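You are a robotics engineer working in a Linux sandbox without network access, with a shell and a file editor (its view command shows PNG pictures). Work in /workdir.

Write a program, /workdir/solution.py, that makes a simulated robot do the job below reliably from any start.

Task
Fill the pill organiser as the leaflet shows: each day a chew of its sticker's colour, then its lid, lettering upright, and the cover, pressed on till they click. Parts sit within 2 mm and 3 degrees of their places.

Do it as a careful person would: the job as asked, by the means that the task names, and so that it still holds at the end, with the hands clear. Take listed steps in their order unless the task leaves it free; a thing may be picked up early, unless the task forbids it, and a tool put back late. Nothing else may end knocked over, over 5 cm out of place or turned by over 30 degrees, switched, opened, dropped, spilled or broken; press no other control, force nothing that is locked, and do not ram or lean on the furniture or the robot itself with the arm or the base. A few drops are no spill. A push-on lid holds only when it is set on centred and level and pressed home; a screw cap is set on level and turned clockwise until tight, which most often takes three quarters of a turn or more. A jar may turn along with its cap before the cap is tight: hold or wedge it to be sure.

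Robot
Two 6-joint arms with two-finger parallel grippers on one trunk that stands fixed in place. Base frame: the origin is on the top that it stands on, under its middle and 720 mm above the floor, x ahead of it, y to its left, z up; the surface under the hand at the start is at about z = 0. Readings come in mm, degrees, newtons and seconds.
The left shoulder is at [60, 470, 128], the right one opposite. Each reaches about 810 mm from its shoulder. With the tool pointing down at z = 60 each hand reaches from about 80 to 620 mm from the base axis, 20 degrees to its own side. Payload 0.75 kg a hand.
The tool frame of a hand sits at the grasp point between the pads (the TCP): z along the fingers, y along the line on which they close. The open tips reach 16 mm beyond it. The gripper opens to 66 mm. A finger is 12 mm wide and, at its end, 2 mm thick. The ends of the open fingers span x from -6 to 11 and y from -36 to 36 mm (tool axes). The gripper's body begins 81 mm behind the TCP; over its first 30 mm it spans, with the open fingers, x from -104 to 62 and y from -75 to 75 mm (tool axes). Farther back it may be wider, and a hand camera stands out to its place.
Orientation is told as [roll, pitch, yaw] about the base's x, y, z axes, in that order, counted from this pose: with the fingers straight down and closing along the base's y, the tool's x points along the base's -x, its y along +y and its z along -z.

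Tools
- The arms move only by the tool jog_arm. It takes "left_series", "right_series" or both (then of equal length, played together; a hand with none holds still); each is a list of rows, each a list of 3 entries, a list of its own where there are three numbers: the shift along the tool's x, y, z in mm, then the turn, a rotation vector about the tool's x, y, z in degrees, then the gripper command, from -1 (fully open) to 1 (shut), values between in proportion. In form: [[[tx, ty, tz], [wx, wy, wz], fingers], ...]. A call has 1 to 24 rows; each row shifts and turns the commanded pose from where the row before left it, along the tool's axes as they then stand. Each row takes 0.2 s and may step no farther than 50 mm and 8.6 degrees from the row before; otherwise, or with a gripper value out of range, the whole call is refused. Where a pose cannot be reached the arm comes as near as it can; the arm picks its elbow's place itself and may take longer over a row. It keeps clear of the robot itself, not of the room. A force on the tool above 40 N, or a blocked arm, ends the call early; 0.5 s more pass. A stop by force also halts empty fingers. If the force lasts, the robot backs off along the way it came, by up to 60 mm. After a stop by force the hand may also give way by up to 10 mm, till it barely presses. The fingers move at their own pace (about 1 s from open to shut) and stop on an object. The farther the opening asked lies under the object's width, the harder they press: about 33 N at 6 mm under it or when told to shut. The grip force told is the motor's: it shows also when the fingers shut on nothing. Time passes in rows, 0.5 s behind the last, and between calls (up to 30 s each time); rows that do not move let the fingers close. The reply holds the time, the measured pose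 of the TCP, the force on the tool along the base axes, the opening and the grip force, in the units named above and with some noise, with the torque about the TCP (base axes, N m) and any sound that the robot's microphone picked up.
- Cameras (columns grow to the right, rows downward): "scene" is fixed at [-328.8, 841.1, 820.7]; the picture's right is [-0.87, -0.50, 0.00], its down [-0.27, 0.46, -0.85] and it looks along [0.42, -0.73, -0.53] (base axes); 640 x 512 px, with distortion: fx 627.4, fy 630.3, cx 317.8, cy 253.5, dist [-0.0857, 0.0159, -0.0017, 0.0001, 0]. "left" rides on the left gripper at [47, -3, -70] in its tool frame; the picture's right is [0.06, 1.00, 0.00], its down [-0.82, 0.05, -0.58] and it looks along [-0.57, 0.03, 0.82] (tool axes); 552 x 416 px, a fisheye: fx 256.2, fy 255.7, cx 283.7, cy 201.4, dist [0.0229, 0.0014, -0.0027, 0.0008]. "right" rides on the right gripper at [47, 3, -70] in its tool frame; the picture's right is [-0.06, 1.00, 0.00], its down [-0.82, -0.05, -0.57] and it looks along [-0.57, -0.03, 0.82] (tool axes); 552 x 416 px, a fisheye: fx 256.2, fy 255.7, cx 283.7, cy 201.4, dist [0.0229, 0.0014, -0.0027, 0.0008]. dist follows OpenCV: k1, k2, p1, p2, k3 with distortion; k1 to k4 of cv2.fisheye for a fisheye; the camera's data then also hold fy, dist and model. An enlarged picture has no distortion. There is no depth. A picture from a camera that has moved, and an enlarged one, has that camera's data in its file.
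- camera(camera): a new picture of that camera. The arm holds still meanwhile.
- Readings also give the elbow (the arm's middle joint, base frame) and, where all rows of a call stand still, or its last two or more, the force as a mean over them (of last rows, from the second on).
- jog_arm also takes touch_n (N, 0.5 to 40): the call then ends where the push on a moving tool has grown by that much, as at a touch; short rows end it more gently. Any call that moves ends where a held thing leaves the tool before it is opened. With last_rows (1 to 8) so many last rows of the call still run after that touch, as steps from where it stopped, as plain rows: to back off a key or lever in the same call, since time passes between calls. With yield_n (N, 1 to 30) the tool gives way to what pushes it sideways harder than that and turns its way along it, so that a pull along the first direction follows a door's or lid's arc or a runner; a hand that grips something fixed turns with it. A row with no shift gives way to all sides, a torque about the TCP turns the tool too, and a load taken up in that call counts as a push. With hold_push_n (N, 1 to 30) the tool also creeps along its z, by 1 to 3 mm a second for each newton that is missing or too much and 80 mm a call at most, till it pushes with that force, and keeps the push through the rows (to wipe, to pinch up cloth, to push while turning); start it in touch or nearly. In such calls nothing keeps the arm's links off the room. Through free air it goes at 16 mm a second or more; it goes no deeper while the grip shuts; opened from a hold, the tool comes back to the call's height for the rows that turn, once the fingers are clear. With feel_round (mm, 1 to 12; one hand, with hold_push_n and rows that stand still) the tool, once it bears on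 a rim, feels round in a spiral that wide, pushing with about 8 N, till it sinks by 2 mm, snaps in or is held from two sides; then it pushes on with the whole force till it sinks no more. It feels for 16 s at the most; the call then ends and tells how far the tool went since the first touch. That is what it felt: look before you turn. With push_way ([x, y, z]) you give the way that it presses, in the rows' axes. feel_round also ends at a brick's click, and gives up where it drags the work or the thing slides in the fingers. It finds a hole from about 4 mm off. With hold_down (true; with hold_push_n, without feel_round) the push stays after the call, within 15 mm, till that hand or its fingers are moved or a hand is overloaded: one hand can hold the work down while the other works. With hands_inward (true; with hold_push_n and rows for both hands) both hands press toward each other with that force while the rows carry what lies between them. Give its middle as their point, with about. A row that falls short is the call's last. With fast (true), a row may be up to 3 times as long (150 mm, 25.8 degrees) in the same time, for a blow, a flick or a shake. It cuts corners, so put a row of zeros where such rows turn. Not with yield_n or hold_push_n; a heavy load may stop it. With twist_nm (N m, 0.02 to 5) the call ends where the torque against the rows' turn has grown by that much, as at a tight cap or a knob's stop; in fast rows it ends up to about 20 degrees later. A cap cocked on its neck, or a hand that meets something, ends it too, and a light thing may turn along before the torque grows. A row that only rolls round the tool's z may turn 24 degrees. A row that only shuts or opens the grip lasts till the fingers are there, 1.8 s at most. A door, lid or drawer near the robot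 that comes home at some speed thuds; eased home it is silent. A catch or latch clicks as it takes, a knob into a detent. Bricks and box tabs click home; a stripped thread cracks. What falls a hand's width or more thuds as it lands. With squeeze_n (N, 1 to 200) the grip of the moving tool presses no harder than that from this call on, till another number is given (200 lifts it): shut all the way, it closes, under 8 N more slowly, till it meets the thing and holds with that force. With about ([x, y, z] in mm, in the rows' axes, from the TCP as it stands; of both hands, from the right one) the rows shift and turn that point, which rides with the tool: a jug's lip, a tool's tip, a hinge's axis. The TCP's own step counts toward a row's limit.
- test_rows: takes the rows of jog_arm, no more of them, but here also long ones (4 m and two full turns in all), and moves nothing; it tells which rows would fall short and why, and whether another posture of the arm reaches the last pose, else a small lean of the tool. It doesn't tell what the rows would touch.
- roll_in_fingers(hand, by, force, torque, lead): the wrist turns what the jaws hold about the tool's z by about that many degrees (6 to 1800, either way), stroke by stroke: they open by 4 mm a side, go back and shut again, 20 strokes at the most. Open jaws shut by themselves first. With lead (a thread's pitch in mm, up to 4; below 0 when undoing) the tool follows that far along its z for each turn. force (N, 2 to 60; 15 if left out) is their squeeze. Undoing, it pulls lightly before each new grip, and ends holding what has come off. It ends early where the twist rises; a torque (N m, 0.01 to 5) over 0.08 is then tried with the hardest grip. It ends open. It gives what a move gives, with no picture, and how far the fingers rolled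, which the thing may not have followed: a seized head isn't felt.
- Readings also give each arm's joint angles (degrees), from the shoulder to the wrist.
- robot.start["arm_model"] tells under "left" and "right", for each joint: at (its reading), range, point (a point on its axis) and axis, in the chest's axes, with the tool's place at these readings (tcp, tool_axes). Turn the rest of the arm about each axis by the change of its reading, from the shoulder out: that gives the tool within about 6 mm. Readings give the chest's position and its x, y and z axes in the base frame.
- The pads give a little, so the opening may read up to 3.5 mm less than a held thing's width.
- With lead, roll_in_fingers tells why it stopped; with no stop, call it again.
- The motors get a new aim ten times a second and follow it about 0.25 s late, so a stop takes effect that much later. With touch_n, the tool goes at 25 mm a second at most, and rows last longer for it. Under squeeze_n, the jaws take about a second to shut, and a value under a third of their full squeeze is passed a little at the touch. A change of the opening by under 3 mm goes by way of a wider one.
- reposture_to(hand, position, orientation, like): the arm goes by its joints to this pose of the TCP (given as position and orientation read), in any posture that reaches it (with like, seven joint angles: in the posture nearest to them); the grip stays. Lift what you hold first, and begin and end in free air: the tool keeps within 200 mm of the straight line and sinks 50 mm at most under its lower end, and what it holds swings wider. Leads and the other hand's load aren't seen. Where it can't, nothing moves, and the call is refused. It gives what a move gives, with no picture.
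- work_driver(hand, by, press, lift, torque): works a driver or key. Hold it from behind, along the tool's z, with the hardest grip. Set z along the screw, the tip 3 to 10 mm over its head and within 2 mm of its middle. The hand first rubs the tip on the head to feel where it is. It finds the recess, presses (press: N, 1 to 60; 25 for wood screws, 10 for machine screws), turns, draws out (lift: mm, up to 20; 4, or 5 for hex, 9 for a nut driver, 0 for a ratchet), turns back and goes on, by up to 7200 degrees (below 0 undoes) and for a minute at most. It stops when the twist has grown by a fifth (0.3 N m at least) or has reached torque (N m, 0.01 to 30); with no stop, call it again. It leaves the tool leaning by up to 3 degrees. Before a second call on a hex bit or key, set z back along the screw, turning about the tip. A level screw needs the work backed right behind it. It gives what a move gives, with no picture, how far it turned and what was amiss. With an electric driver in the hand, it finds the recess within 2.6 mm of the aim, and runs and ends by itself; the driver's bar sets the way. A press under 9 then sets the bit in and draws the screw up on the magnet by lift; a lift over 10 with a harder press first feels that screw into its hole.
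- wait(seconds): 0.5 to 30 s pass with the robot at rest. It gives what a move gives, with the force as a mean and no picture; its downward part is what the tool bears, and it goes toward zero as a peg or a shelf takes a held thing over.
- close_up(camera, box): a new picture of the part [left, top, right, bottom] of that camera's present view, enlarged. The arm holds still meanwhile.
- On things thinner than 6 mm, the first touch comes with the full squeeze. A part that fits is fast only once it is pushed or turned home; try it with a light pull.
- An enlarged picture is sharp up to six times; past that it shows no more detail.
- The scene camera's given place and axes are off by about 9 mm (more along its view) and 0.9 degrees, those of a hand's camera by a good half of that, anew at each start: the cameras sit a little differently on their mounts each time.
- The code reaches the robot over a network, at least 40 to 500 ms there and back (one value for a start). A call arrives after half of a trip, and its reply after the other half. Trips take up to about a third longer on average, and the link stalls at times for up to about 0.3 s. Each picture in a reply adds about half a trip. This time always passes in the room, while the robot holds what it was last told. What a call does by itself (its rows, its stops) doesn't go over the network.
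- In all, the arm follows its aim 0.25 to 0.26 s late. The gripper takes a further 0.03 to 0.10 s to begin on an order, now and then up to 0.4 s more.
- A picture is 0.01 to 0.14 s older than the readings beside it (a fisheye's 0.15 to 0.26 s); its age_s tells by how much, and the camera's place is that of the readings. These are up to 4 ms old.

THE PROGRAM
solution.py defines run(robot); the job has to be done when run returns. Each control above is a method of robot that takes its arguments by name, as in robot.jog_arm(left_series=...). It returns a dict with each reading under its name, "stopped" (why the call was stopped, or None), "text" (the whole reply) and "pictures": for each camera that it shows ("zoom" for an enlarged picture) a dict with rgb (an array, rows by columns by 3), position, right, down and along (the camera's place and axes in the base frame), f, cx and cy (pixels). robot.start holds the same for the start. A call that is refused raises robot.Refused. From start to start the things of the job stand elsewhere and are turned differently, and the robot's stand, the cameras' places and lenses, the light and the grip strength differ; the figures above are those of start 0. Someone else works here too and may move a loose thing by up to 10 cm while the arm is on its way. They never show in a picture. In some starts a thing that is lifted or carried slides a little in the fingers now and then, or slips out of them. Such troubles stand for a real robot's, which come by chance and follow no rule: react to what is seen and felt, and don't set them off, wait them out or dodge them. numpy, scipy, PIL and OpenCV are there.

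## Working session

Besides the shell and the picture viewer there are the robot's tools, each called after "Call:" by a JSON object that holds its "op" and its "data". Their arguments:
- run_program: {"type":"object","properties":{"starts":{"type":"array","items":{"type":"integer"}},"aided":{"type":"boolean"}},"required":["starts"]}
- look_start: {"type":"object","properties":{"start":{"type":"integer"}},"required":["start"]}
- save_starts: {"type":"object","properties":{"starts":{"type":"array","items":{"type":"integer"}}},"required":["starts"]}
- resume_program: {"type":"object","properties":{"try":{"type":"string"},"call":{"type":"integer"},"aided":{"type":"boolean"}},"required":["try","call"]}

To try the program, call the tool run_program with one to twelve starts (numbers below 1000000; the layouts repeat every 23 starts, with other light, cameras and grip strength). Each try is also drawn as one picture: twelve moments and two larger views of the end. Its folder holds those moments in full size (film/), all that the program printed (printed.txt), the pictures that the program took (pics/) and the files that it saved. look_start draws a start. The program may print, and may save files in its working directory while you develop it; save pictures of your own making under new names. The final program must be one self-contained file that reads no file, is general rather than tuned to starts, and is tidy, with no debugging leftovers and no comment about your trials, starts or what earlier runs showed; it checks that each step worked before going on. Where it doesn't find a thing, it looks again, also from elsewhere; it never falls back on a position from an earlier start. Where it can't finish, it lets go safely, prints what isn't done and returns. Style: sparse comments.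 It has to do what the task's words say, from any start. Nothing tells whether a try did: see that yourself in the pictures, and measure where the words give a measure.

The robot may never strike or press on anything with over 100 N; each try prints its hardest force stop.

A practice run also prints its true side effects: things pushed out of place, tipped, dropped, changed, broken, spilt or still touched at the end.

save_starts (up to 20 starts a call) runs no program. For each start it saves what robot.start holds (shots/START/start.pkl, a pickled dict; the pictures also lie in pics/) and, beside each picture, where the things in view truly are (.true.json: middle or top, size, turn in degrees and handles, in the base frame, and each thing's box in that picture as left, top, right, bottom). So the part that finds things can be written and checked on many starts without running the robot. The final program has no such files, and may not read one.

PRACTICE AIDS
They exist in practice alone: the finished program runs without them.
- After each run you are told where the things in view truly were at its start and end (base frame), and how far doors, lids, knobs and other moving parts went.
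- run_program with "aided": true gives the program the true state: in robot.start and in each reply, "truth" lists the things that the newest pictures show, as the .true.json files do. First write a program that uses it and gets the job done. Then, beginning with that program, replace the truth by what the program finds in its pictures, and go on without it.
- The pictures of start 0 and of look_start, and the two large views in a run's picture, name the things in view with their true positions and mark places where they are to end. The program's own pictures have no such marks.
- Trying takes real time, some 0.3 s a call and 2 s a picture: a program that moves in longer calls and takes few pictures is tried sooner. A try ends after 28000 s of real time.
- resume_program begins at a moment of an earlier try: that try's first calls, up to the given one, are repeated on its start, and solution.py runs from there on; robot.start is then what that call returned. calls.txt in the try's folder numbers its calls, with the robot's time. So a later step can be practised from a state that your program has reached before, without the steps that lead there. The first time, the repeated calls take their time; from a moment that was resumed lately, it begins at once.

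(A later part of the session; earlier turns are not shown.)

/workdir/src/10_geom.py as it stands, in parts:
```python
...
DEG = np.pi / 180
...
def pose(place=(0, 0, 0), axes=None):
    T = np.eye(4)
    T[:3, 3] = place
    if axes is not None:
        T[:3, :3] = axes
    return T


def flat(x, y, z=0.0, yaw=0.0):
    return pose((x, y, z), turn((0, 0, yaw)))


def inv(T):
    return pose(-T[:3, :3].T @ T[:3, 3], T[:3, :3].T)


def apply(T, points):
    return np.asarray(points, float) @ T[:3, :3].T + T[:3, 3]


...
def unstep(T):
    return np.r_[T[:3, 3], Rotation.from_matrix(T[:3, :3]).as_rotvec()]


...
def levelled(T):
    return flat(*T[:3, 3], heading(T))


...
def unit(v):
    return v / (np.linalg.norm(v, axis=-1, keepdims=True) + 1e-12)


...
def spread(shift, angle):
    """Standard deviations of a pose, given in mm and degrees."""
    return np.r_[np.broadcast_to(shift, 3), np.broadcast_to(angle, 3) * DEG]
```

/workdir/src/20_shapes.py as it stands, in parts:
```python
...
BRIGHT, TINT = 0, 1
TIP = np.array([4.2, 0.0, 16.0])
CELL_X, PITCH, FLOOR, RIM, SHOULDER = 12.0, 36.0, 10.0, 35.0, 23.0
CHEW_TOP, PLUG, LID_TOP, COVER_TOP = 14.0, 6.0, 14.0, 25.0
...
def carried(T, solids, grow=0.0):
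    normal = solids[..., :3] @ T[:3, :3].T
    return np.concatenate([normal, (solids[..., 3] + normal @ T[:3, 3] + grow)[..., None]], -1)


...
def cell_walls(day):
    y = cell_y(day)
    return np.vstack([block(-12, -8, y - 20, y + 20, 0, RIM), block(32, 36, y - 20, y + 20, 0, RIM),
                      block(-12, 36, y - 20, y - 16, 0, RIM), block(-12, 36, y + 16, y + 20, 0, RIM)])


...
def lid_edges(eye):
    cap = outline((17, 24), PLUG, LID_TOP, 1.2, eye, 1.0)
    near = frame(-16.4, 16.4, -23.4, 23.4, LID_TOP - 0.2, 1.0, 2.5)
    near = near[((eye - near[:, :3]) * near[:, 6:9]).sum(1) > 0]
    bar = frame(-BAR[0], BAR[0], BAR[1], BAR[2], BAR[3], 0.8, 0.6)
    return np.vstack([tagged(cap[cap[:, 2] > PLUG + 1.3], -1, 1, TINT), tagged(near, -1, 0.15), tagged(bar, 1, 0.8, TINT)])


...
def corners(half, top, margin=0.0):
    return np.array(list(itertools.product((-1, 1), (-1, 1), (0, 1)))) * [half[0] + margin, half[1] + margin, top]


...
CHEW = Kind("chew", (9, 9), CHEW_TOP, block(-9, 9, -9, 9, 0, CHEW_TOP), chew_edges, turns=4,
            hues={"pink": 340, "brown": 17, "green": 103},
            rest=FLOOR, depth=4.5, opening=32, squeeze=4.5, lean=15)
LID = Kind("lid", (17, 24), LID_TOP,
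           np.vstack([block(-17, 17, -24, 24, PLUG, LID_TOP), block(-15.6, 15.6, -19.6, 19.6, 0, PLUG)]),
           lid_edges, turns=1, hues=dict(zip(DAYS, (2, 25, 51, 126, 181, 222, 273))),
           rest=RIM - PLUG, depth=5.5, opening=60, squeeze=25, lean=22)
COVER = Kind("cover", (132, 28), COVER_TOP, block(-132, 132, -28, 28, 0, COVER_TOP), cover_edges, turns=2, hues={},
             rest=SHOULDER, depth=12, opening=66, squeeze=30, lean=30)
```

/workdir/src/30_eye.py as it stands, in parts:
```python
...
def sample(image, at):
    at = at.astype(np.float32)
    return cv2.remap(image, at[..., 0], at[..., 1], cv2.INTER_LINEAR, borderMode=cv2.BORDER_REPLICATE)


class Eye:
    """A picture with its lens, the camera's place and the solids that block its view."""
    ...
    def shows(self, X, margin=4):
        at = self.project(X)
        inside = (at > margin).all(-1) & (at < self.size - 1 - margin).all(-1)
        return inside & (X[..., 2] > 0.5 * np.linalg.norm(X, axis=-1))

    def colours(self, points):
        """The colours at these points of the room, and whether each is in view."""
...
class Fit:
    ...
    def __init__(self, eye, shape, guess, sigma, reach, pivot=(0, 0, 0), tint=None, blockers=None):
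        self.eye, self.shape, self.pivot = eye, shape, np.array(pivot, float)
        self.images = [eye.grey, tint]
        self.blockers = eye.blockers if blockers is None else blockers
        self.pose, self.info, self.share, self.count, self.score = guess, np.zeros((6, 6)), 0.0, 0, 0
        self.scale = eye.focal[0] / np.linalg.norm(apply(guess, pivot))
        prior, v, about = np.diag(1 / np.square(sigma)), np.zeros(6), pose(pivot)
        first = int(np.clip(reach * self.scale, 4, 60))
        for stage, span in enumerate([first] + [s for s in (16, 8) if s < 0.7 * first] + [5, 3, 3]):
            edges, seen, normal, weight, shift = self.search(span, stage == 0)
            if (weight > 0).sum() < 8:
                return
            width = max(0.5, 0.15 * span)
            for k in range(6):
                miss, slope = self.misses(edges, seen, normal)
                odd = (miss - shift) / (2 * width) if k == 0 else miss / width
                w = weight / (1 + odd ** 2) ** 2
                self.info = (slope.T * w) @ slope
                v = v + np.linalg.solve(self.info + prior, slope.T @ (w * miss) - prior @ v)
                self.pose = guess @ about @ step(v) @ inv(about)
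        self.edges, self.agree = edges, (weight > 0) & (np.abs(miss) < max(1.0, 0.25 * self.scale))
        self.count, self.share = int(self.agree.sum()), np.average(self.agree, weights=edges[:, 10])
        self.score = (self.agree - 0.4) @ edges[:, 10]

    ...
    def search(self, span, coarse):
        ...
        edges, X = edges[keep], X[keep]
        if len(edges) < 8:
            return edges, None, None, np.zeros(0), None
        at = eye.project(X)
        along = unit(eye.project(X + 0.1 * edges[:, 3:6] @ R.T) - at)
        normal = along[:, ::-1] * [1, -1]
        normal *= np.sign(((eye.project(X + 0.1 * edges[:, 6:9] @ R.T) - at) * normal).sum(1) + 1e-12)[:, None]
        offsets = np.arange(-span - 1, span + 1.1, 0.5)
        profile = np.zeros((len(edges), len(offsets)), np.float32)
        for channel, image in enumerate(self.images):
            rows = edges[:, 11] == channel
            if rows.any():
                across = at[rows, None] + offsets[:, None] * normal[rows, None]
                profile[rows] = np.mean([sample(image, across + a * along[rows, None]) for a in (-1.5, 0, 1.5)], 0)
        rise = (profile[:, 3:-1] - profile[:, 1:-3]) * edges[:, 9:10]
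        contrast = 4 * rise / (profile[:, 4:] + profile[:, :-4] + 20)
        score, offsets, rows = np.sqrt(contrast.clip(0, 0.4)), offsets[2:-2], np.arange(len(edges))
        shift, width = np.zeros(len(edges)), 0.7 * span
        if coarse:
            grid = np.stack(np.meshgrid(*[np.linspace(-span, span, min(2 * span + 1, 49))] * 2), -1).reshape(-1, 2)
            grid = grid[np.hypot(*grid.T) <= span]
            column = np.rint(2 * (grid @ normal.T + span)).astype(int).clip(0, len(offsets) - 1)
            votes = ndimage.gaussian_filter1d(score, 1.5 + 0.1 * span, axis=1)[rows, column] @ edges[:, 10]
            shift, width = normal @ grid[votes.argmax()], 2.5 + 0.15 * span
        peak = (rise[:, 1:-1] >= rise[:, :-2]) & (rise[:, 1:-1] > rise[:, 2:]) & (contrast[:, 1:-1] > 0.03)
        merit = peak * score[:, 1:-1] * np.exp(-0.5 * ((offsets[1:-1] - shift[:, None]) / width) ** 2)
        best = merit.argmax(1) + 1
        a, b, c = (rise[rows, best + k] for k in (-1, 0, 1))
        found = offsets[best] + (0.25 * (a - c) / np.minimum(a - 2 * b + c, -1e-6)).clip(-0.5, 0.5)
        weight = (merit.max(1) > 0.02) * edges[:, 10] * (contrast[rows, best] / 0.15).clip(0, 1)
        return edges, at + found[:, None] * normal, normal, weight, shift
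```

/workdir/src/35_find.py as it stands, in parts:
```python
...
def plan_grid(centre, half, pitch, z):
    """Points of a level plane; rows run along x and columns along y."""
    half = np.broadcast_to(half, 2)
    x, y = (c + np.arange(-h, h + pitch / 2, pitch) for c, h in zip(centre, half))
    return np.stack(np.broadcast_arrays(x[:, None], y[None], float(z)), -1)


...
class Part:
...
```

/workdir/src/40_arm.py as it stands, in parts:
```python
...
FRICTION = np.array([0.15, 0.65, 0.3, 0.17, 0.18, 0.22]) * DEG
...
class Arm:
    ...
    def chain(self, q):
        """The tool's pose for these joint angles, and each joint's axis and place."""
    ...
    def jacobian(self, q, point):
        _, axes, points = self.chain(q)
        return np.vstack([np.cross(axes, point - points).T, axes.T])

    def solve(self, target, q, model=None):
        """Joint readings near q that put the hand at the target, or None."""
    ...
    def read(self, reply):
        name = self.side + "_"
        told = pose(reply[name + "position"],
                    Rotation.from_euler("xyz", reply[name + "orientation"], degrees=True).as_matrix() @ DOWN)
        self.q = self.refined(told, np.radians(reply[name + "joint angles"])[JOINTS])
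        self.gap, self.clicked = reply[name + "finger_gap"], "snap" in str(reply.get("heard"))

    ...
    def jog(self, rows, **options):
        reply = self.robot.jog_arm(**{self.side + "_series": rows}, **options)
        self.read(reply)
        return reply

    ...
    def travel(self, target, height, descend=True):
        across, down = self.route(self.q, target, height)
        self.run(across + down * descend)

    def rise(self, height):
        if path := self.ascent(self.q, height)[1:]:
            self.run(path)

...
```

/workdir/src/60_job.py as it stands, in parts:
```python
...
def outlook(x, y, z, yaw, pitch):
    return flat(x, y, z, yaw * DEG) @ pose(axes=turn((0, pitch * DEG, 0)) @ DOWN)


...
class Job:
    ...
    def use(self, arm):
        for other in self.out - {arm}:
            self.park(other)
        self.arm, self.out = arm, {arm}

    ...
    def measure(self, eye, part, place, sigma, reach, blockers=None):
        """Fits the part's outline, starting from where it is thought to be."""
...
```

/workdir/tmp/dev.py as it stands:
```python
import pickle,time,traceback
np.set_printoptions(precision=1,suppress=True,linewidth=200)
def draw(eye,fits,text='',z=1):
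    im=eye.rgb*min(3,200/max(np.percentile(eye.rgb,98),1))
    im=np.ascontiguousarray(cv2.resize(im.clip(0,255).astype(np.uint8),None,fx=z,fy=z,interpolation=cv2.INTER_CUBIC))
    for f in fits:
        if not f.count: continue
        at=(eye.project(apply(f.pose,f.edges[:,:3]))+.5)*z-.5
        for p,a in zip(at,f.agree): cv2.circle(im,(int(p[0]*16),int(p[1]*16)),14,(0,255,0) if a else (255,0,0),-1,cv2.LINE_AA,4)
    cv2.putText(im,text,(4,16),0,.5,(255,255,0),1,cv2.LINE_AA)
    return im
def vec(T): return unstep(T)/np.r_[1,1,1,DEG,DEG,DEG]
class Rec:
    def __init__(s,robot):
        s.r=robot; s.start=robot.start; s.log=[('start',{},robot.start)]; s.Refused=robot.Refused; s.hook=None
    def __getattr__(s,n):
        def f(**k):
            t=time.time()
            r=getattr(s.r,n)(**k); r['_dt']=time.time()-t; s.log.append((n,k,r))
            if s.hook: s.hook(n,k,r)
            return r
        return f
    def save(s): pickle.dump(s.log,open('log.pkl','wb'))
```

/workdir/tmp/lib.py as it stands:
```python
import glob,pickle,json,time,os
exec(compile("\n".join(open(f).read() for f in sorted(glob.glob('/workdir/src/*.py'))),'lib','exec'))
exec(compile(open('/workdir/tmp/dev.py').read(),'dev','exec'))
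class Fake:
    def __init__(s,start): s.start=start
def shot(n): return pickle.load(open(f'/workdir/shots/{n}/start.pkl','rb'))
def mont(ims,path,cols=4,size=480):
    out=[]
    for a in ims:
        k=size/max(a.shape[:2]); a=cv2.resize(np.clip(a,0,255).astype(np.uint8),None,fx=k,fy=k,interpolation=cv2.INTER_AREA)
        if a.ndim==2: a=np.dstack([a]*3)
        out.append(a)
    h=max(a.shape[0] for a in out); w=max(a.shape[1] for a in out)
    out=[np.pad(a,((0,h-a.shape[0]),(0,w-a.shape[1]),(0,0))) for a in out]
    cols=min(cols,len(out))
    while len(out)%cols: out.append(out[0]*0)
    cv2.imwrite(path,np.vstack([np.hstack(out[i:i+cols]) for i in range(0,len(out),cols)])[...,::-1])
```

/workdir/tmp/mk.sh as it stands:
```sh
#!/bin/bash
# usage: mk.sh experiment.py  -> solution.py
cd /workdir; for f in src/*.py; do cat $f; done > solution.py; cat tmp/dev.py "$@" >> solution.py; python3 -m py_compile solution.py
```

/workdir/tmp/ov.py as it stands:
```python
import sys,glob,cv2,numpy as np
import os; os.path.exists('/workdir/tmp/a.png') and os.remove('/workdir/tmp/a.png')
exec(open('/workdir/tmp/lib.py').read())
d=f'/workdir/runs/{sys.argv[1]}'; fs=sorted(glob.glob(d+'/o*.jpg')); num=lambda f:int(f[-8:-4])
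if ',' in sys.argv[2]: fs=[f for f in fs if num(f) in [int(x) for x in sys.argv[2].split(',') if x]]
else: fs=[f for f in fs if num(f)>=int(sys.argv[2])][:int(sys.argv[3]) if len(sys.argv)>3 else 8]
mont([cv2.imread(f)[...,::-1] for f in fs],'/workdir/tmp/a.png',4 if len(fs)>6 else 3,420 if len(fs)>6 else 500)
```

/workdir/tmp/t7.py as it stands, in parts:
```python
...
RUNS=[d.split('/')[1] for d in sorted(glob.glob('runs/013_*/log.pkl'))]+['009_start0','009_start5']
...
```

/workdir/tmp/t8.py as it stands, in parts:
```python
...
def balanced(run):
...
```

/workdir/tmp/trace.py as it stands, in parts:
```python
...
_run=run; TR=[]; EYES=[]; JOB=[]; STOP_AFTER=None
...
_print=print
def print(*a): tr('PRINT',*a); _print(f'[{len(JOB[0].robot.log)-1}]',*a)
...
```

```bash
cd /workdir && cat > tmp/e4.py <<'E'
def run(robot):
    R=Rec(robot); job=Job(R); rng=np.random.default_rng(1); out=[]
    for arm,spots in zip(job.arms,([(330,-160,90),(330,20,-90)],[(330,20,-90),(280,-30,90)])):
        job.use(arm)
        for x,y,yaw in spots:
            T=outlook(x,y,100,yaw,0); arm.travel(T,100)
            for name,amp,prof in (('fast',1,(1,1,0)),('med',1,(1,1,.5,.15,0)),('slow',1,(1,1,.75,.5,.3,.15,.05,0)),('small',.6,(1,1,.5,.15,0))):
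                T2=pose((*rng.normal(0,1.5,2),0))@T; qt=arm.solve(T2,arm.q); at=apply(T2,TIP); J=arm.jacobian(qt,at)
                rad=unit(np.r_[(at-arm.shoulder)[:2],0]); tan=np.cross([0,0,1],rad); best=None
                for a,b,c in itertools.product((-1,1),repeat=3):
                    d=np.linalg.solve(J,np.r_[0,0,7,(a*2*rad+b*2*tan+c*np.array([0,0,1.5]))*DEG]); m=np.min(np.abs(d)/FRICTION)
                    if best is None or m>best[0]: best=(m,d)
                d=best[1]*amp; s=np.sign(d); back=d+s*arm.friction*2
                cur=arm.q+arm.lag; aim=qt-s*arm.friction; res=[]
                for k in range(6):
                    poses=[arm.chain(q)[0] for q in [cur]+[aim+(d*p+s*arm.friction*2*(i<2)) for i,p in enumerate(prof)]]
                    rows=[[v[:3].tolist(),np.degrees(v[3:]).tolist(),-1] for v in [unstep(inv(a)@b) for a,b in zip(poses,poses[1:])]]
                    arm.jog(rows); cur=aim; e=apply(arm.hand,TIP)-at; res.append(f'{np.hypot(*e[:2]):.1f}/{abs(e[2]):.1f}'); out.append((name,k,(arm.q-qt)/DEG))
                    aim=aim+(qt-arm.q)*(1 if k==0 else .7)
                arm.lag=-s*arm.friction
                print(arm.side[0],y,name,' '.join(res))
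            print(d/DEG)
    for name in('fast','med','slow','small'): print(name,[np.sqrt(np.mean([o[2]**2 for o in out if o[0]==name and c(o[1])],0)).round(2).tolist() for c in(lambda k:k==0,lambda k:k>1)])
    R.save()
E
tmp/mk.sh tmp/e4.py
```

```text
(no output)
```

Call:
{"op": "run_program", "data": {"starts": [1], "aided": true}}

```text
start 1: the program ran to its end; ended at 226 s after 104 calls; force stops 0; side effects: none; picture: runs/015_start1/film.png
truly, at the start (base frame, mm): calcium chew middle [414.0, 141.0, 7.0], turned 129.0 degrees; iron chew middle [479.0, 79.0, 7.0], turned -35.0 degrees; calcium chew middle [250.0, 106.0, 7.0], turned 116.0 degrees; zinc chew middle [328.0, 137.0, 7.0], turned -13.0 degrees; iron chew middle [298.0, 89.0, 7.0], turned 137.0 degrees; calcium chew middle [164.0, 64.0, 7.0], turned -97.0 degrees; zinc chew middle [284.0, 249.0, 7.0], turned -161.0 degrees; monday lid middle [516.0, -401.0, 8.0], turned 30.0 degrees; tuesday lid middle [203.0, -277.0, 8.0], turned 90.0 degrees; wednesday lid middle [403.0, -488.0, 8.0], turned -127.0 degrees; thursday lid middle [366.0, -322.0, 8.0], turned 23.0 degrees; friday lid middle [122.0, -92.0, 8.0], turned -55.0 degrees; saturday lid middle [264.0, -370.0, 8.0], turned -128.0 degrees; sunday lid middle [187.0, -446.0, 8.0], turned -122.0 degrees; organiser cover middle [463.0, -138.0, 13.0], turned -82.0 degrees; pill organiser middle [318.0, -90.0, 20.0], turned -90.0 degrees
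truly, at the end (base frame, mm): calcium chew middle [414.0, 141.0, 7.0], turned 129.0 degrees; iron chew middle [479.0, 79.0, 7.0], turned -35.0 degrees; calcium chew middle [250.0, 106.0, 7.0], turned 116.0 degrees; zinc chew middle [328.0, 137.0, 7.0], turned -13.0 degrees; iron chew middle [298.0, 89.0, 7.0], turned 137.0 degrees; calcium chew middle [164.0, 64.0, 7.0], turned -97.0 degrees; zinc chew middle [284.0, 249.0, 7.0], turned -161.0 degrees; monday lid middle [516.0, -401.0, 8.0], turned 30.0 degrees; tuesday lid middle [203.0, -277.0, 8.0], turned 90.0 degrees; wednesday lid middle [403.0, -488.0, 8.0], turned -127.0 degrees; thursday lid middle [366.0, -322.0, 8.0], turned 23.0 degrees; friday lid middle [122.0, -92.0, 8.0], turned -55.0 degrees; saturday lid middle [264.0, -370.0, 8.0], turned -128.0 degrees; sunday lid middle [187.0, -446.0, 8.0], turned -122.0 degrees; organiser cover middle [463.0, -138.0, 13.0], turned -82.0 degrees; pill organiser middle [318.0, -90.0, 20.0], turned -90.0 degrees
r -160 fast 3.0/1.0 0.9/0.9 1.2/0.8 1.6/0.9 1.2/0.9 1.1/0.7
r -160 med 0.9/0.7 0.9/0.4 1.8/0.8 1.8/0.0 1.3/0.6 1.3/0.7
r -160 slow 1.6/1.1 1.3/1.2 0.9/0.5 0.7/0.0 0.9/0.8 1.0/0.3
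r -160 small 1.7/0.5 1.6/0.6 0.8/0.3 1.5/0.0 1.7/0.2 0.8/0.4
[-0.6 -1.1  0.7  1.3 -0.8 -2. ]
r 20 fast 0.6/6.8 0.5/0.5 1.0/0.2 0.7/0.4 0.3/0.1 0.8/0.3
r 20 med 1.0/1.8 0.8/2.4 1.2/0.2 0.9/0.2 0.3/0.4 1.7/0.7
r 20 slow 1.2/0.7 0.9/1.2 0.5/0.2 0.5/1.3 0.5/0.5 0.9/0.4
r 20 small 1.0/1.1 0.5/0.5 0.6/0.5 0.6/0.2 0.7/0.9 0.8/0.2
[-0.5  1.8 -4.1  1.2  3.6 -1.3]
l 20 fast 2.6/1.6 2.8/0.7 1.7/0.8 1.1/0.7 1.6/0.1 1.1/0.1
l 20 med 2.2/0.6 0.8/0.2 0.4/0.3 0.6/0.2 0.3/0.1 0.8/0.4
l 20 slow 0.8/0.4 1.3/0.3 1.7/0.1 0.3/0.5 1.3/0.2 0.6/1.1
l 20 small 0.8/1.3 1.9/0.5 1.5/0.6 0.5/0.7 0.7/0.1 0.8/0.8
[-0.5 -1.3  1.4  1.2 -1.3 -1.5]
l -30 fast 2.5/0.7 0.7/2.1 1.6/0.7 1.0/0.8 2.0/0.4 1.3/1.1
l -30 med 1.9/0.3 1.6/0.2 0.6/0.3 1.3/0.0 0.6/0.3 1.7/0.1
l -30 slow 0.9/0.5 0.6/0.1 1.0/0.1 0.1/0.2 0.6/0.1 1.3/1.2
l -30 small 0.4/0.9 1.2/0.9 1.2/0.6 0.4/0.1 0.6/0.1 0.9/0.3
[ 0.5 -1.5  1.9 -1.2 -1.6  1.4]
fast [[0.25, 0.45, 0.41, 0.04, 0.32, 0.2], [0.13, 0.29, 0.5, 0.13, 0.36, 0.2]]
med [[0.11, 0.22, 0.4, 0.15, 0.24, 0.17], [0.14, 0.29, 0.54, 0.12, 0.38, 0.22]]
slow [[0.07, 0.4, 0.69, 0.15, 0.45, 0.24], [0.11, 0.31, 0.54, 0.15, 0.38, 0.21]]
small [[0.12, 0.26, 0.38, 0.08, 0.41, 0.35], [0.09, 0.23, 0.45, 0.13, 0.31, 0.21]]
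```

```bash
cd /workdir && for r in 0 1 12; do grep -A1 "pick True" runs/014_start$r/trace.txt | grep measure | sed 's/  */ /g; s/measure//; s/chew//' | head -12 | tr '\n' ';'; echo; done; python3 tmp/ov.py 014_start1 102,112,217,287,549,89,
```

```text
[47]  pink  0.96 82 [-1.5 0.1 0.6 -0. -0.4 0.3];[117]  brown  0.86 56 [ 2. -0.3 -0.6 -0.1 -0.6 0.2];[176]  pink  0.94 78 [-0.7 0.1 1.4 -0.1 -0.1 -0.1];[197]  pink  0.88 70 [-0.1 -0. 1.5 0.2 1. 0. ];[224]  pink  0.95 77 [-0. 0.1 1.1 -0.2 0.8 -0.1];[246]  pink  0.88 72 [ 0.3 0. 0.8 0.1 1.1 -0.2];[269]  pink  0.94 78 [-0.4 0. 0.5 -0.1 -0.8 0. ];[293]  pink  0.88 74 [-1.2 -0. 0.6 -0. 1.5 -0.1];[314]  pink  0.95 75 [-0.3 0. 1.6 -0. 0.3 -0.4];[340]  pink  0.84 68 [-0.5 -0. 0.6 -0. 1.2 -0.1];[364]  pink  0.92 75 [-0.9 0. 2.1 0.1 0.7 -0.3];[384]  pink  0.88 70 [ 0.5 -0. 2. 0.1 1. -0.1];
[43]  pink  0.92 72 [ 0.8 -0.1 1. 0. 0.2 0.1];[102]  brown  0.79 48 [ 2.3 0.2 -1.7 0. -0.3 -0.2];[156]  brown  0.85 59 [ 1.2 0.3 -2.6 0.2 0.3 0.1];[238]  pink  0.81 61 [-0.4 0.2 1. 0. -1.3 0.1];[302]  green  0.98 77 [-0.2 0.3 -0.5 -0.1 -0.2 0.2];[382]  green  0.92 68 [-0.4 0. -0.4 -0.1 0.7 0.1];[498]  brown  0.95 75 [ 0.4 0.1 1.8 0.2 -1.3 -0. ];[521]  brown  0.89 56 [ 1.5 -0.1 0.1 -0.2 -0.1 0.2];[573]  pink  0.95 79 [ 0.2 0.2 1.2 0.3 0.8 -0.3];[619]  green  0.97 80 [-0.8 -0. -0. 0.2 -5.5 0.2];[640]  green  0.98 78 [ 0.7 -0.1 -0.1 0. 2.4 0.2];[670]  green  0.86 68 [ 1.4 -0.1 -1.4 -0. -0.2 0.3];
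[42]  pink  0.91 69 [-0.4 0. 1.1 0.5 0.5 -0.3];[132]  brown  0.75 55 [-0.9 0.2 -1.8 0.3 0.3 0.3];[215]  pink  0.83 68 [-2.1 0.1 1. -0.1 -0.9 0.1];[288]  green  0.92 68 [ 0.2 -0.1 -1.1 -0.3 1.2 -0.2];[353]  brown  0.92 71 [ 0.2 0.2 -0.6 0. -1.5 -0.4];[408]  brown  0.82 68 [ 0.7 0.3 -1.5 0. 0.3 -0.1];[480]  pink  0.68 53 [-1.7 0.5 -2. -0.1 -0.3 -0.2];[517]  green  1.00 86 [-1.2 0.3 -1. -0.1 -0.7 -0.1];[540]  green  0.80 58 [-1. 0.3 2.5 0.4 -0.6 -0. ];[596]  green  0.79 72 [-0.5 0.5 2.6 -0.3 0.1 0.1];
```

View /workdir/tmp/a.png

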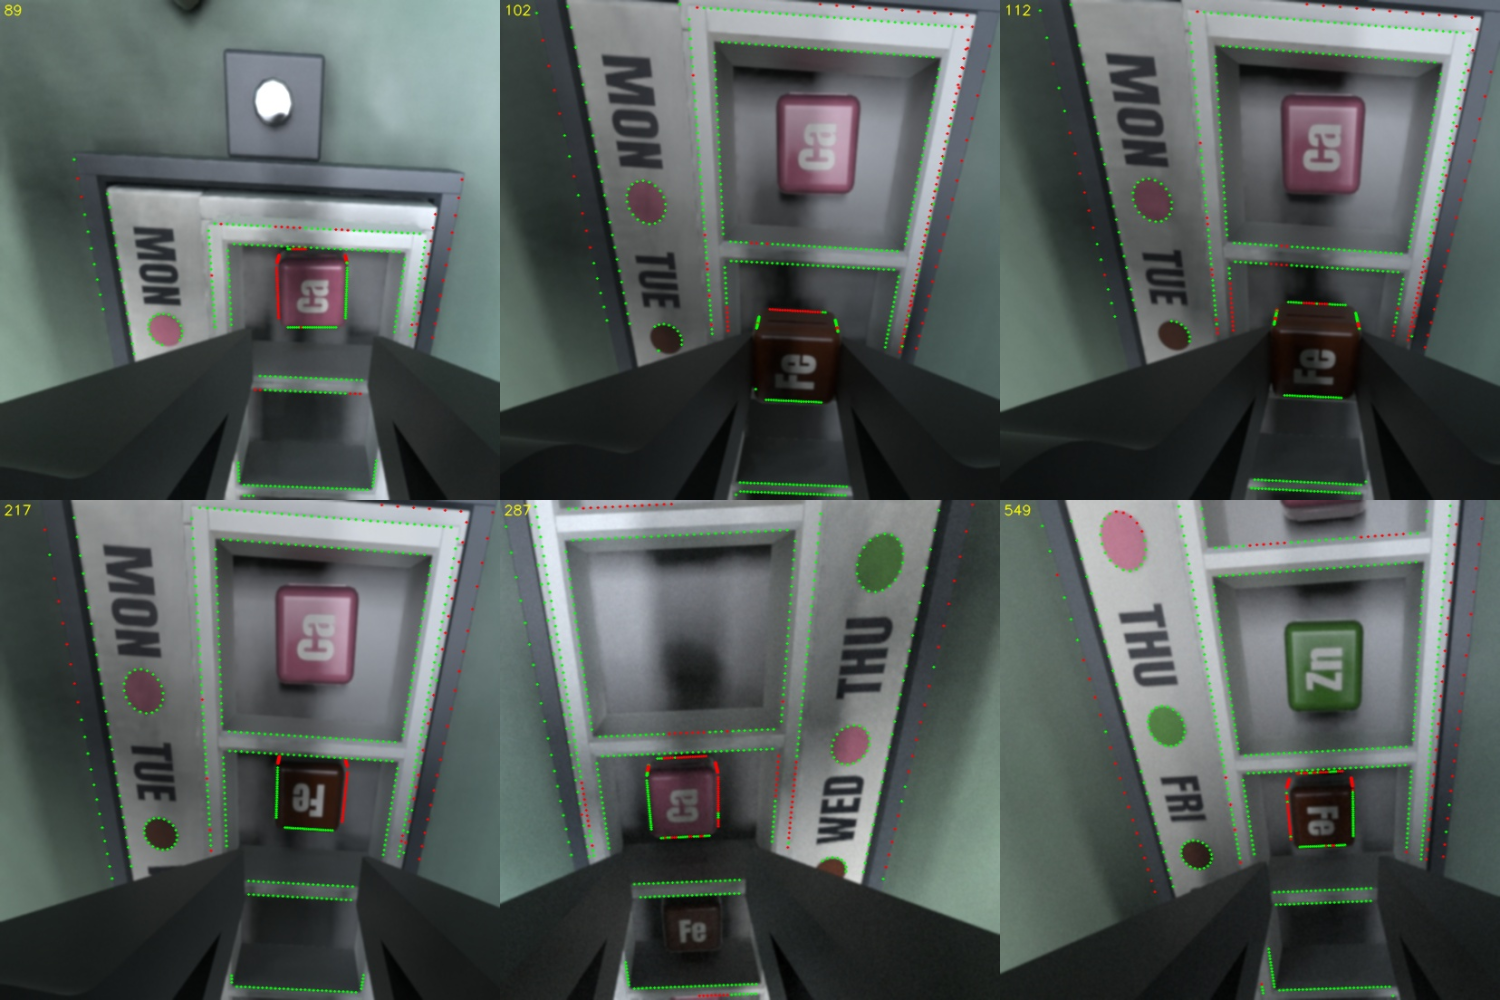

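```bash
cd /workdir && cat > tmp/rp.py <<'E'
# replays a run with the present sources and dumps its pictures with their fits
exec(open('/workdir/tmp/lib.py').read())
exec(open('/workdir/tmp/trace.py').read())
import sys
class Done(BaseException): pass
class Replay:
    Refused=KeyError
    def __init__(s,log,n): s.L=log[:n]; s.start=log[0][2]; s.log=[log[0]]
    def __getattr__(s,n):
        def f(**k):
            if len(s.log)>=len(s.L) or s.L[len(s.log)][0]!=n: raise Done
            s.log.append(s.L[len(s.log)]); return s.log[-1][2]
        return f
R=Replay(pickle.load(open(f'runs/{sys.argv[1]}/log.pkl','rb')),int(sys.argv[2]))
_m=Job.measure
def m(s,eye,part,place,*a,**k):
    r=_m(s,eye,part,place,*a,**k); eye.part=(part.kind.name,part.name,r.guess,r.pose,s.held is not None); return r
Job.measure=m
try: _run(R)
except Done: pass
_print(len(R.log))
out=[]
for e in EYES:
    o=getattr(e,'fits',{}).get('organiser_edges')
    out.append(dict(n=e.n,white=e.arm.white,place=e.place,blockers=e.blockers,part=getattr(e,'part',None),org=o.pose if o and o.share>.6 else None,picture=list(R.log[e.n][2]['pictures'].values())[0],truth=R.log[e.n][2].get('truth')))
pickle.dump(out,open(f'runs/{sys.argv[1]}/eyes.pkl','wb'))
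E
(python3 tmp/rp.py 014_start1 600 | tail -1 & python3 tmp/rp.py 014_start12 640 | tail -1; wait; python3 tmp/rp.py 014_start0 430 | tail -1)
```

```text
640
600
430
```

```bash
cd /workdir && cat > tmp/t15.py <<'E'
exec(open('/workdir/tmp/lib.py').read())
import sys
np.set_printoptions(precision=2)
D=[]
for run_ in('014_start0','014_start1','014_start12'):
    for d in pickle.load(open(f'runs/{run_}/eyes.pkl','rb')):
        if d['picture'].get('model'): continue
        e=Eye(d['picture']); e.rgb/=d['white']; e.place=d['place']; e.blockers=d['blockers']; d['eye']=e; d['run']=run_; D.append(d)
K={'chew':CHEW,'lid':LID}; res={}; ims=[]
for d in D:
    e=d['eye']
    if d['org'] is not None and d['truth']:
        O=e.place@d['org']; o=[t for t in d['truth'] if 'pill' in t['name']]
        if not o or o[0]['tilt']>1: continue
        for t in d['truth']:
            if 'chew' in t['name'] and t['centre'][2]==16:
                c=np.array(t['centre'])-o[0]['centre']; P=O@flat(c[0],c[1],9,t['yaw']*DEG); day=int(round(3-c[1]/36))
                if np.hypot(*(P-e.place)[:2,3])>22 or not e.shows(apply(inv(e.place)@P,corners((9,9),14,2))).all(): continue
                f=Job.measure(None,e,Part(CHEW,'',P),P,spread((3,3,5),(.2,.2,4)),3,np.vstack([e.blockers,carried(d['org'],cell_walls(day),.3)]))
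                res.setdefault('cell '+t['name'],[]).append(np.r_[vec(inv(P)@e.place@f.pose),f.share])
    if d['part']:
        kind,name,guess,got,held=d['part']; P=e.place@guess
        if held and P[2,3]>28:
            f=Job.measure(None,e,Part(CHEW,'',P),P,spread((2,.8,2),(1,1,1)),4); res.setdefault('held '+name,[]).append(np.r_[vec(inv(guess)@f.pose),f.share])
        if not held and P[2,3]<5:
            P=levelled(e.place@got); P[2,3]=0
            f=Job.measure(None,e,Part(CHEW,'',P),P,spread((3,3,5),(.3,.3,4)),4); res.setdefault(('far ' if e.place[2,3]>130 else 'near ')+name,[]).append(np.r_[vec(inv(P)@e.place@f.pose),f.share])
for k,v in sorted(res.items()): v=np.array(v)[:,[0,1,2,5,6]]; print(f'{k:18s}',len(v),np.median(v,0),v.std(0))
E
python3 tmp/t15.py; cp src/30_eye.py tmp/30_eye.bak
python3 - <<'E'
s=open('/workdir/src/30_eye.py').read()
s=s.replace('''        shift, width = np.zeros(len(edges)), 0.7 * span
''','''        shift, width = np.zeros(len(edges)), 0.7 * span
        if span <= 3 and (rows_ := edges[:, 11] == TINT).any():
            across = at[rows_, None] + np.arange(-span - 1, span + 1.1, 0.5)[:, None] * normal[rows_, None]
            rgb = np.mean([sample(eye.rgb, across + a * along[rows_, None]) for a in (-1.5, 0, 1.5)], 0)
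            rise[rows_] = np.linalg.norm(rgb[:, 3:-1] - rgb[:, 1:-3], axis=2)
            contrast[rows_] = contrast[rows_].max(1, keepdims=True) * rise[rows_] / (rise[rows_].max(1, keepdims=True) + 1e-6)
            score = np.sqrt(contrast.clip(0, 0.4))
''')
open('/workdir/src/30_eye.py','w').write(s)
E
echo; python3 tmp/t15.py
```

```text
cell calcium chew  31 [ 0.07 -0.28 -1.67  0.17  1.  ] [0.29 0.73 0.95 0.22 0.08]
cell zinc chew     5 [-0.66 -0.25 -3.05  0.12  1.  ] [0.04 0.06 0.61 0.02 0.  ]
far brown          11 [ 0.36 -0.03 -2.27 -0.03  0.88] [0.45 0.16 1.07 0.52 0.03]
far green          6 [ 0.02 -0.03 -0.89 -0.06  0.93] [0.05 0.07 0.47 0.18 0.04]
far pink           19 [0.   0.05 0.87 0.08 0.89] [0.04 0.08 0.88 0.18 0.08]
held brown         16 [ 0.3   0.11 -0.37  0.06  0.84] [0.72 0.14 0.79 0.2  0.06]
held green         10 [-0.3   0.19 -0.    0.05  0.93] [0.65 0.18 1.38 0.17 0.08]
held pink          26 [-0.33  0.03  0.94 -0.07  0.9 ] [0.79 0.12 1.14 0.18 0.08]
near brown         11 [ 0.01 -0.02 -0.18 -0.03  0.93] [0.21 0.04 1.09 0.44 0.07]
near green         6 [-0.01 -0.   -0.46 -0.02  1.  ] [0.16 0.04 0.6  0.25 0.03]
near pink          19 [-0.01  0.   -0.03  0.02  0.99] [0.01 0.02 0.74 0.07 0.07]

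cell calcium chew  31 [ 0.01 -0.3   0.15  0.42  0.98] [0.32 0.71 0.33 0.34 0.07]
cell zinc chew     5 [-0.51 -0.33 -0.    0.12  0.93] [0.01 0.04 0.14 0.03 0.03]
far brown          11 [ 0.1  -0.04 -1.8  -0.06  0.93] [0.46 0.15 1.05 0.27 0.02]
far green          6 [-0.17 -0.03 -0.51  0.01  0.96] [0.4  0.07 1.1  0.22 0.06]
far pink           19 [ 0.21  0.02  0.11 -0.07  0.99] [0.06 0.09 0.97 0.14 0.07]
held brown         16 [ 0.33  0.03 -0.26 -0.1   0.9 ] [0.72 0.13 0.85 0.15 0.06]
held green         10 [ 0.03  0.19 -0.06 -0.12  0.95] [0.57 0.2  1.07 0.23 0.1 ]
held pink          26 [ 0.28 -0.04 -0.15 -0.01  1.  ] [0.74 0.13 1.13 0.15 0.04]
near brown         11 [-0.05 -0.05 -0.22 -0.    0.97] [0.22 0.06 0.87 0.33 0.02]
near green         6 [-0.1   0.04 -0.27 -0.13  1.  ] [0.18 0.02 0.46 0.31 0.03]
near pink          19 [ 0.15 -0.01 -0.3  -0.08  1.  ] [0.1  0.05 0.84 0.18 0.06]
```

```bash
cd /workdir && cp tmp/30_eye.bak src/30_eye.py && python3 - <<'E'
s=open('/workdir/src/30_eye.py').read()
a=s.index("        profile = np.zeros((len(edges), len(offsets))"); b=s.index("        score, offsets, rows = np.sqrt")
s=s[:a]+'''        across, tinted = at[:, None] + offsets[:, None] * normal[:, None], edges[:, 11] == TINT

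        def profile(image):
            return np.mean([sample(image, across + a * along[:, None]) for a in (-1.5, 0, 1.5)], 0)

        level = np.where(tinted[:, None], profile(self.tint), profile(eye.grey)) if tinted.any() else profile(eye.grey)
        rise = (level[:, 3:-1] - level[:, 1:-3]) * edges[:, 9:10]
        contrast = 4 * rise / (level[:, 4:] + level[:, :-4] + 20)
        if span <= 3 and tinted.any():
            # The tint tells which edge it is, but the step in plain colour tells better where it lies.
            rgb = profile(eye.rgb)[tinted]
            rise[tinted] = change = np.linalg.norm(rgb[:, 3:-1] - rgb[:, 1:-3], axis=2)
            contrast[tinted] = contrast[tinted].max(1, keepdims=True) * change / (change.max(1, keepdims=True) + 1e-6)
'''+s[b:]
s=s.replace('''        self.eye, self.shape, self.pivot = eye, shape, np.array(pivot, float)
        self.images = [eye.grey, tint]
''','''        self.eye, self.shape, self.pivot, self.tint = eye, shape, np.array(pivot, float), tint
''')
open('/workdir/src/30_eye.py','w').write(s)
s=open('/workdir/src/20_shapes.py').read()
s=s.replace("12.0, 36.0, 10.0, 35.0, 23.0","12.0, 36.0, 9.0, 35.0, 23.0")
open('/workdir/src/20_shapes.py','w').write(s)
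E
sed -i 's/e\.soft/e.rgb/g; s/e.rgb=e.rgb\/w; e.rgb=e.rgb\/w/e.rgb=e.rgb\/w/' tmp/t7.py tmp/t8.py
cat > tmp/t16.py <<'E'
exec(open('/workdir/tmp/t8.py').read().split("\nif __name__")[0])
out=[]
for run_ in RUNS[:7]:
    arms,eyes,W,things,shift=balanced(run_)
    for e in eyes:
        if e.tag=='survey' or 'chew' in e.tag: continue
        t=[t for t in e.truth if t['name']==e.tag]
        if not t: continue
        t=t[0]; P=shift@flat(*t['centre'][:2],0,t['yaw']*DEG); e.arm=None; out.append((run_,e.tag,e.__dict__,P))
pickle.dump(out,open('tmp/hover.pkl','wb'))
E
python3 tmp/t16.py; cat > tmp/t17.py <<'E'
exec(open('/workdir/tmp/lib.py').read())
import sys
ims=[]
for run_,tag,d,P in pickle.load(open('tmp/hover.pkl','rb')):
    if sys.argv[1] not in tag: continue
    e=Eye.__new__(Eye); e.__dict__=d; K=LID if 'lid' in tag else COVER
    if K is LID and e.model: continue
    f=Job.measure(None,e,Part(K,'',P),P,spread((6,6,3),(1,1,6)),9); Q=e.place@f.pose
    f=Job.measure(None,e,Part(K,'',P),Q,spread((3,3,3),(1,1,3)),4)
    print(run_[4:],tag[:8],e.model and 'wide',int(e.place[2,3]),round(f.share,2),f.count,vec(inv(P)@e.place@f.pose)); im=draw(e,[f],run_[4:]); ims.append(im)
    if K is COVER and len(sys.argv)>3: ims[-1]=f.tint
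mont(ims[int(sys.argv[2]):][:8],'tmp/a.png',4,480)
E
python3 tmp/t17.py lid 0
```

```text
start1 tuesday  None 123 0.85 178 [ 0.1  0.2  1.4  0.6  0.1 -0.2]
start1 saturday None 121 0.86 190 [-0.1 -0.2  1.5  0.2  0.3  0.4]
start12 monday l None 134 0.83 145 [-2.1 -0.7  1.4 -0.6 -0.  -0.5]
start12 thursday None 138 0.83 144 [-1.8 -0.2  1.2  0.1  0.5 -0.5]
start2 friday l None 128 0.6 127 [-0.4 -1.4  1.8 -0.9  0.8  0.7]
start21 wednesda None 119 0.84 162 [ 1.3  0.5  1.1 -0.2  0.1  0.2]
start3 thursday None 129 0.81 141 [ 0.2 -0.2  1.2 -0.1  0.3  0.1]
start3 monday l None 130 0.78 135 [-0.9 -0.   0.2  0.5  0.6  0.2]
start4 friday l None 117 0.75 131 [-1.5 -1.3  1.2 -0.3  0.5 -0.1]
start4 monday l None 119 0.94 189 [-0.2 -0.8  0.8  0.1  1.2  0.4]
start8 monday l None 130 0.66 134 [-1.2 -0.1  1.3  0.1 -0.1  0. ]
start8 thursday None 126 0.71 140 [-1.1  0.6  0.8 -0.7 -0.3 -0.6]
```

View /workdir/tmp/a.png

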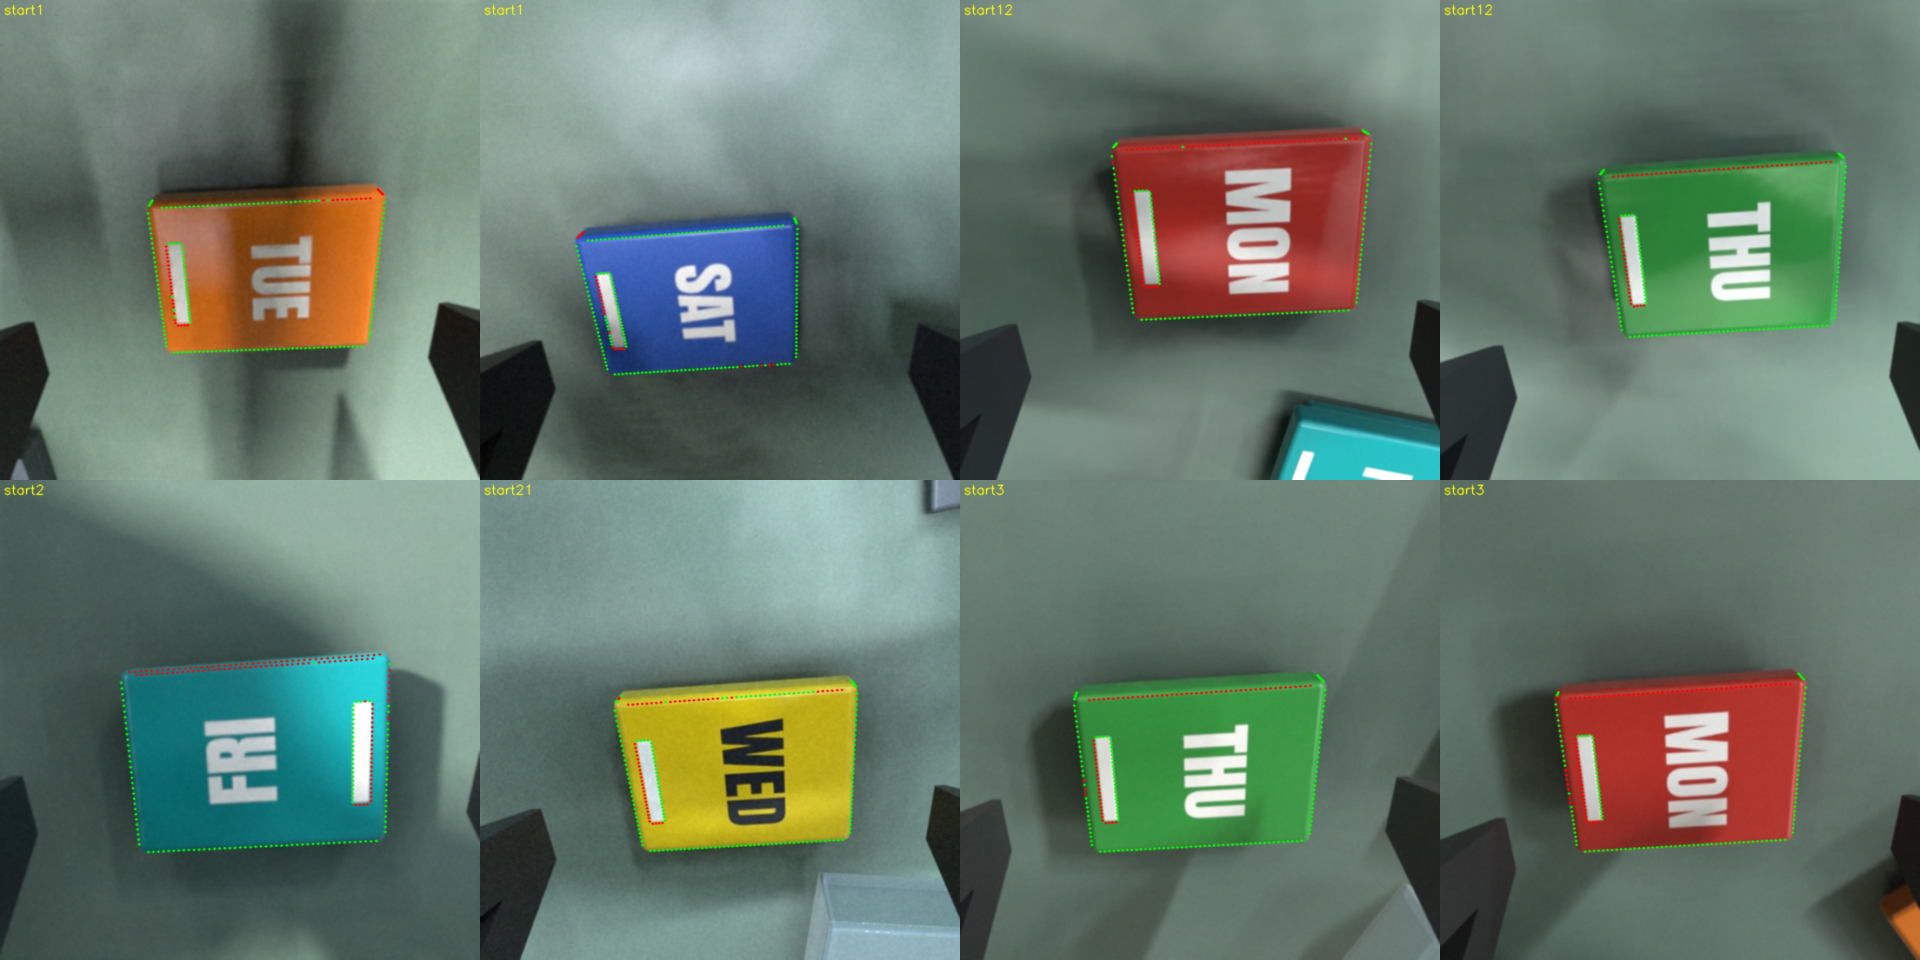

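```bash
cd /workdir && cat > tmp/t18.py <<'E'
exec(open('/workdir/tmp/lib.py').read())
np.set_printoptions(precision=2)
log=pickle.load(open('runs/012_start0/log.pkl','rb'))
print([(t['name'],t['centre'],t['foot_top_z']) for t in log[-1][2]['truth']])
def lid_only(eye): e=lid_edges(eye); return e[e[:,10]==1]
LID.edges=lid_only; out=[]
for run_,tag,d,P in pickle.load(open('tmp/hover.pkl','rb')):
    if 'lid' not in tag or d['model']: continue
    e=Eye.__new__(Eye); e.__dict__=d
    f=Job.measure(None,e,Part(LID,'',P),P,spread((6,6,3),(.3,.3,6)),9)
    g=plan_grid((0,-19),(12,4),.1,14.2); rgb,_=e.colours(apply(e.place@f.pose,g)); w=rgb.min(2)
    px=np.gradient(w[:,30:50].mean(1)); py=np.gradient(w[60:180].mean(0))
    out.append([g[px.argmax(),0,0],g[px.argmin(),0,0],g[0,py.argmax(),1],g[0,py.argmin(),1],vec(inv(P)@e.place@f.pose)[2],(inv(f.pose)[0,3])])
print(np.array(out))
E
python3 tmp/t18.py; python3 tmp/t17.py cover 0
```

```text
[('calcium chew', [345.0, 181.0, 7.0], [0.0, 14.0]), ('iron chew', [140.0, 135.0, 7.0], [0.0, 14.0]), ('calcium chew', [183.0, -38.0, 7.0], [0.0, 14.0]), ('zinc chew', [352.0, 103.0, 7.0], [0.0, 14.0]), ('iron chew', [348.0, 287.0, 7.0], [0.0, 14.0]), ('calcium chew', [226.0, 66.0, 7.0], [0.0, 14.0]), ('zinc chew', [80.0, -60.0, 7.0], [0.0, 14.0]), ('monday lid', [256.0, -294.0, 8.0], [0.0, 15.0]), ('tuesday lid', [434.0, -341.0, 8.0], [0.0, 15.0]), ('wednesday lid', [562.0, -345.0, 8.0], [0.0, 15.0]), ('thursday lid', [157.0, -145.0, 8.0], [0.0, 15.0]), ('friday lid', [330.0, -127.0, 37.0], [29.0, 44.0]), ('saturday lid', [330.0, -163.0, 37.0], [29.0, 44.0]), ('sunday lid', [329.0, -199.0, 37.0], [29.0, 44.0]), ('organiser cover', [452.0, -57.0, 13.0], [0.0, 25.0]), ('pill organiser', [318.0, -91.0, 20.0], [5.0, 35.0])]
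[[ -9.2    9.   -20.7  -17.6    1.38 -40.99]
 [ -9.3    8.9  -20.7  -17.6    1.5  -41.61]
 [ -9.3    8.9  -20.5  -17.4    1.39 -33.39]
 [ -9.1    9.1  -20.7  -17.6    1.11 -35.47]
 [ -9.     9.2  -20.6  -17.4    1.85  18.14]
 [ -9.2    8.9  -20.6  -17.6    1.06 -41.54]
 [ -9.2    9.2  -20.6  -17.6    1.01 -46.45]
 [ -9.1    9.2  -20.7  -17.6    0.11 -44.76]
 [ -9.     9.4  -20.7  -17.5    1.14  41.35]
 [ -9.1    9.1  -20.8  -17.6    0.61 -41.94]
 [ -8.9    9.3  -20.6  -17.5    1.28 -15.72]
 [ -9.1    9.2  -20.9  -17.7    0.89 -40.4 ]]
start1 organise wide 197 0.85 375 [-0.6  0.3 -1.7 -0.4 -0.3 -0.4]
start1 organise None 197 0.98 420 [-0.8  0.7 -1.5  1.  -0.5 -0.4]
start1 organise wide 122 0.94 307 [-2.  -0.  -1.1  0.5 -0.7 -0.4]
start1 organise None 122 0.8 143 [ 0.3 -0.  -0.3  0.  -0.9 -0.5]
start12 organise wide 206 0.92 416 [-0.5 -0.3 -1.9  1.2  0.1 -0.3]
start12 organise None 206 0.88 409 [-1.  -0.2 -0.9  2.3 -0.  -0.4]
start12 organise wide 141 0.98 307 [ 0.2 -1.1 -1.  -0.   0.5 -0.3]
start12 organise None 141 1.0 200 [ 0.2 -0.8 -1.3  0.  -0.4 -0.4]
start2 organise wide 201 0.94 401 [ 0.2  0.1 -1.1  1.1  0.3  0.5]
start2 organise None 201 0.9 415 [-0.4  0.3 -0.8  1.7 -0.2  0.3]
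start2 organise wide 132 0.95 334 [-1.7  0.2 -0.5  0.  -0.6  0.3]
start2 organise None 132 1.0 196 [ 0.   0.4 -1.1  0.  -0.1  0.3]
start21 organise wide 200 0.97 428 [-0.1  0.2 -2.   0.7 -0.2 -0.1]
start21 organise None 200 0.92 401 [-0.5  0.3 -2.   1.  -0.4 -0.2]
start21 organise wide 131 0.88 287 [ 0.7  0.2 -1.7  0.1  0.4 -0.1]
start21 organise None 131 0.96 182 [ 0.   0.1 -0.7  0.  -0.1 -0.1]
start3 organise wide 211 1.0 454 [ 0.5  0.1  1.4  1.1  0.3 -0.4]
start3 organise None 211 0.91 424 [-0.4  0.4  2.   2.4 -0.  -0.5]
start3 organise wide 142 0.96 309 [ 0.6  0.3  1.4  0.9 -0.1 -0.5]
start3 organise None 142 1.0 200 [-0.   0.3  1.9 -0.   0.  -0.5]
start4 organise wide 197 0.78 290 [-0.7 -0.3  0.4 -0.2  0.8  0.1]
start4 organise None 197 0.84 346 [-1.4  0.4  0.5  2.1  0.1 -0.2]
start4 organise wide 128 0.85 276 [-3.2 -0.4  0.6 -1.4 -0.6 -0.2]
start4 organise None 127 0.96 177 [-0.1 -0.2  0.5 -0.   0.3 -0.1]
start8 organise wide 123 0.82 300 [ 0.9  1.   2.2 -0.6  0.2 -0.4]
start8 organise None 124 0.93 199 [-0.2  0.8 -1.4 -0.   0.4 -0.2]
```

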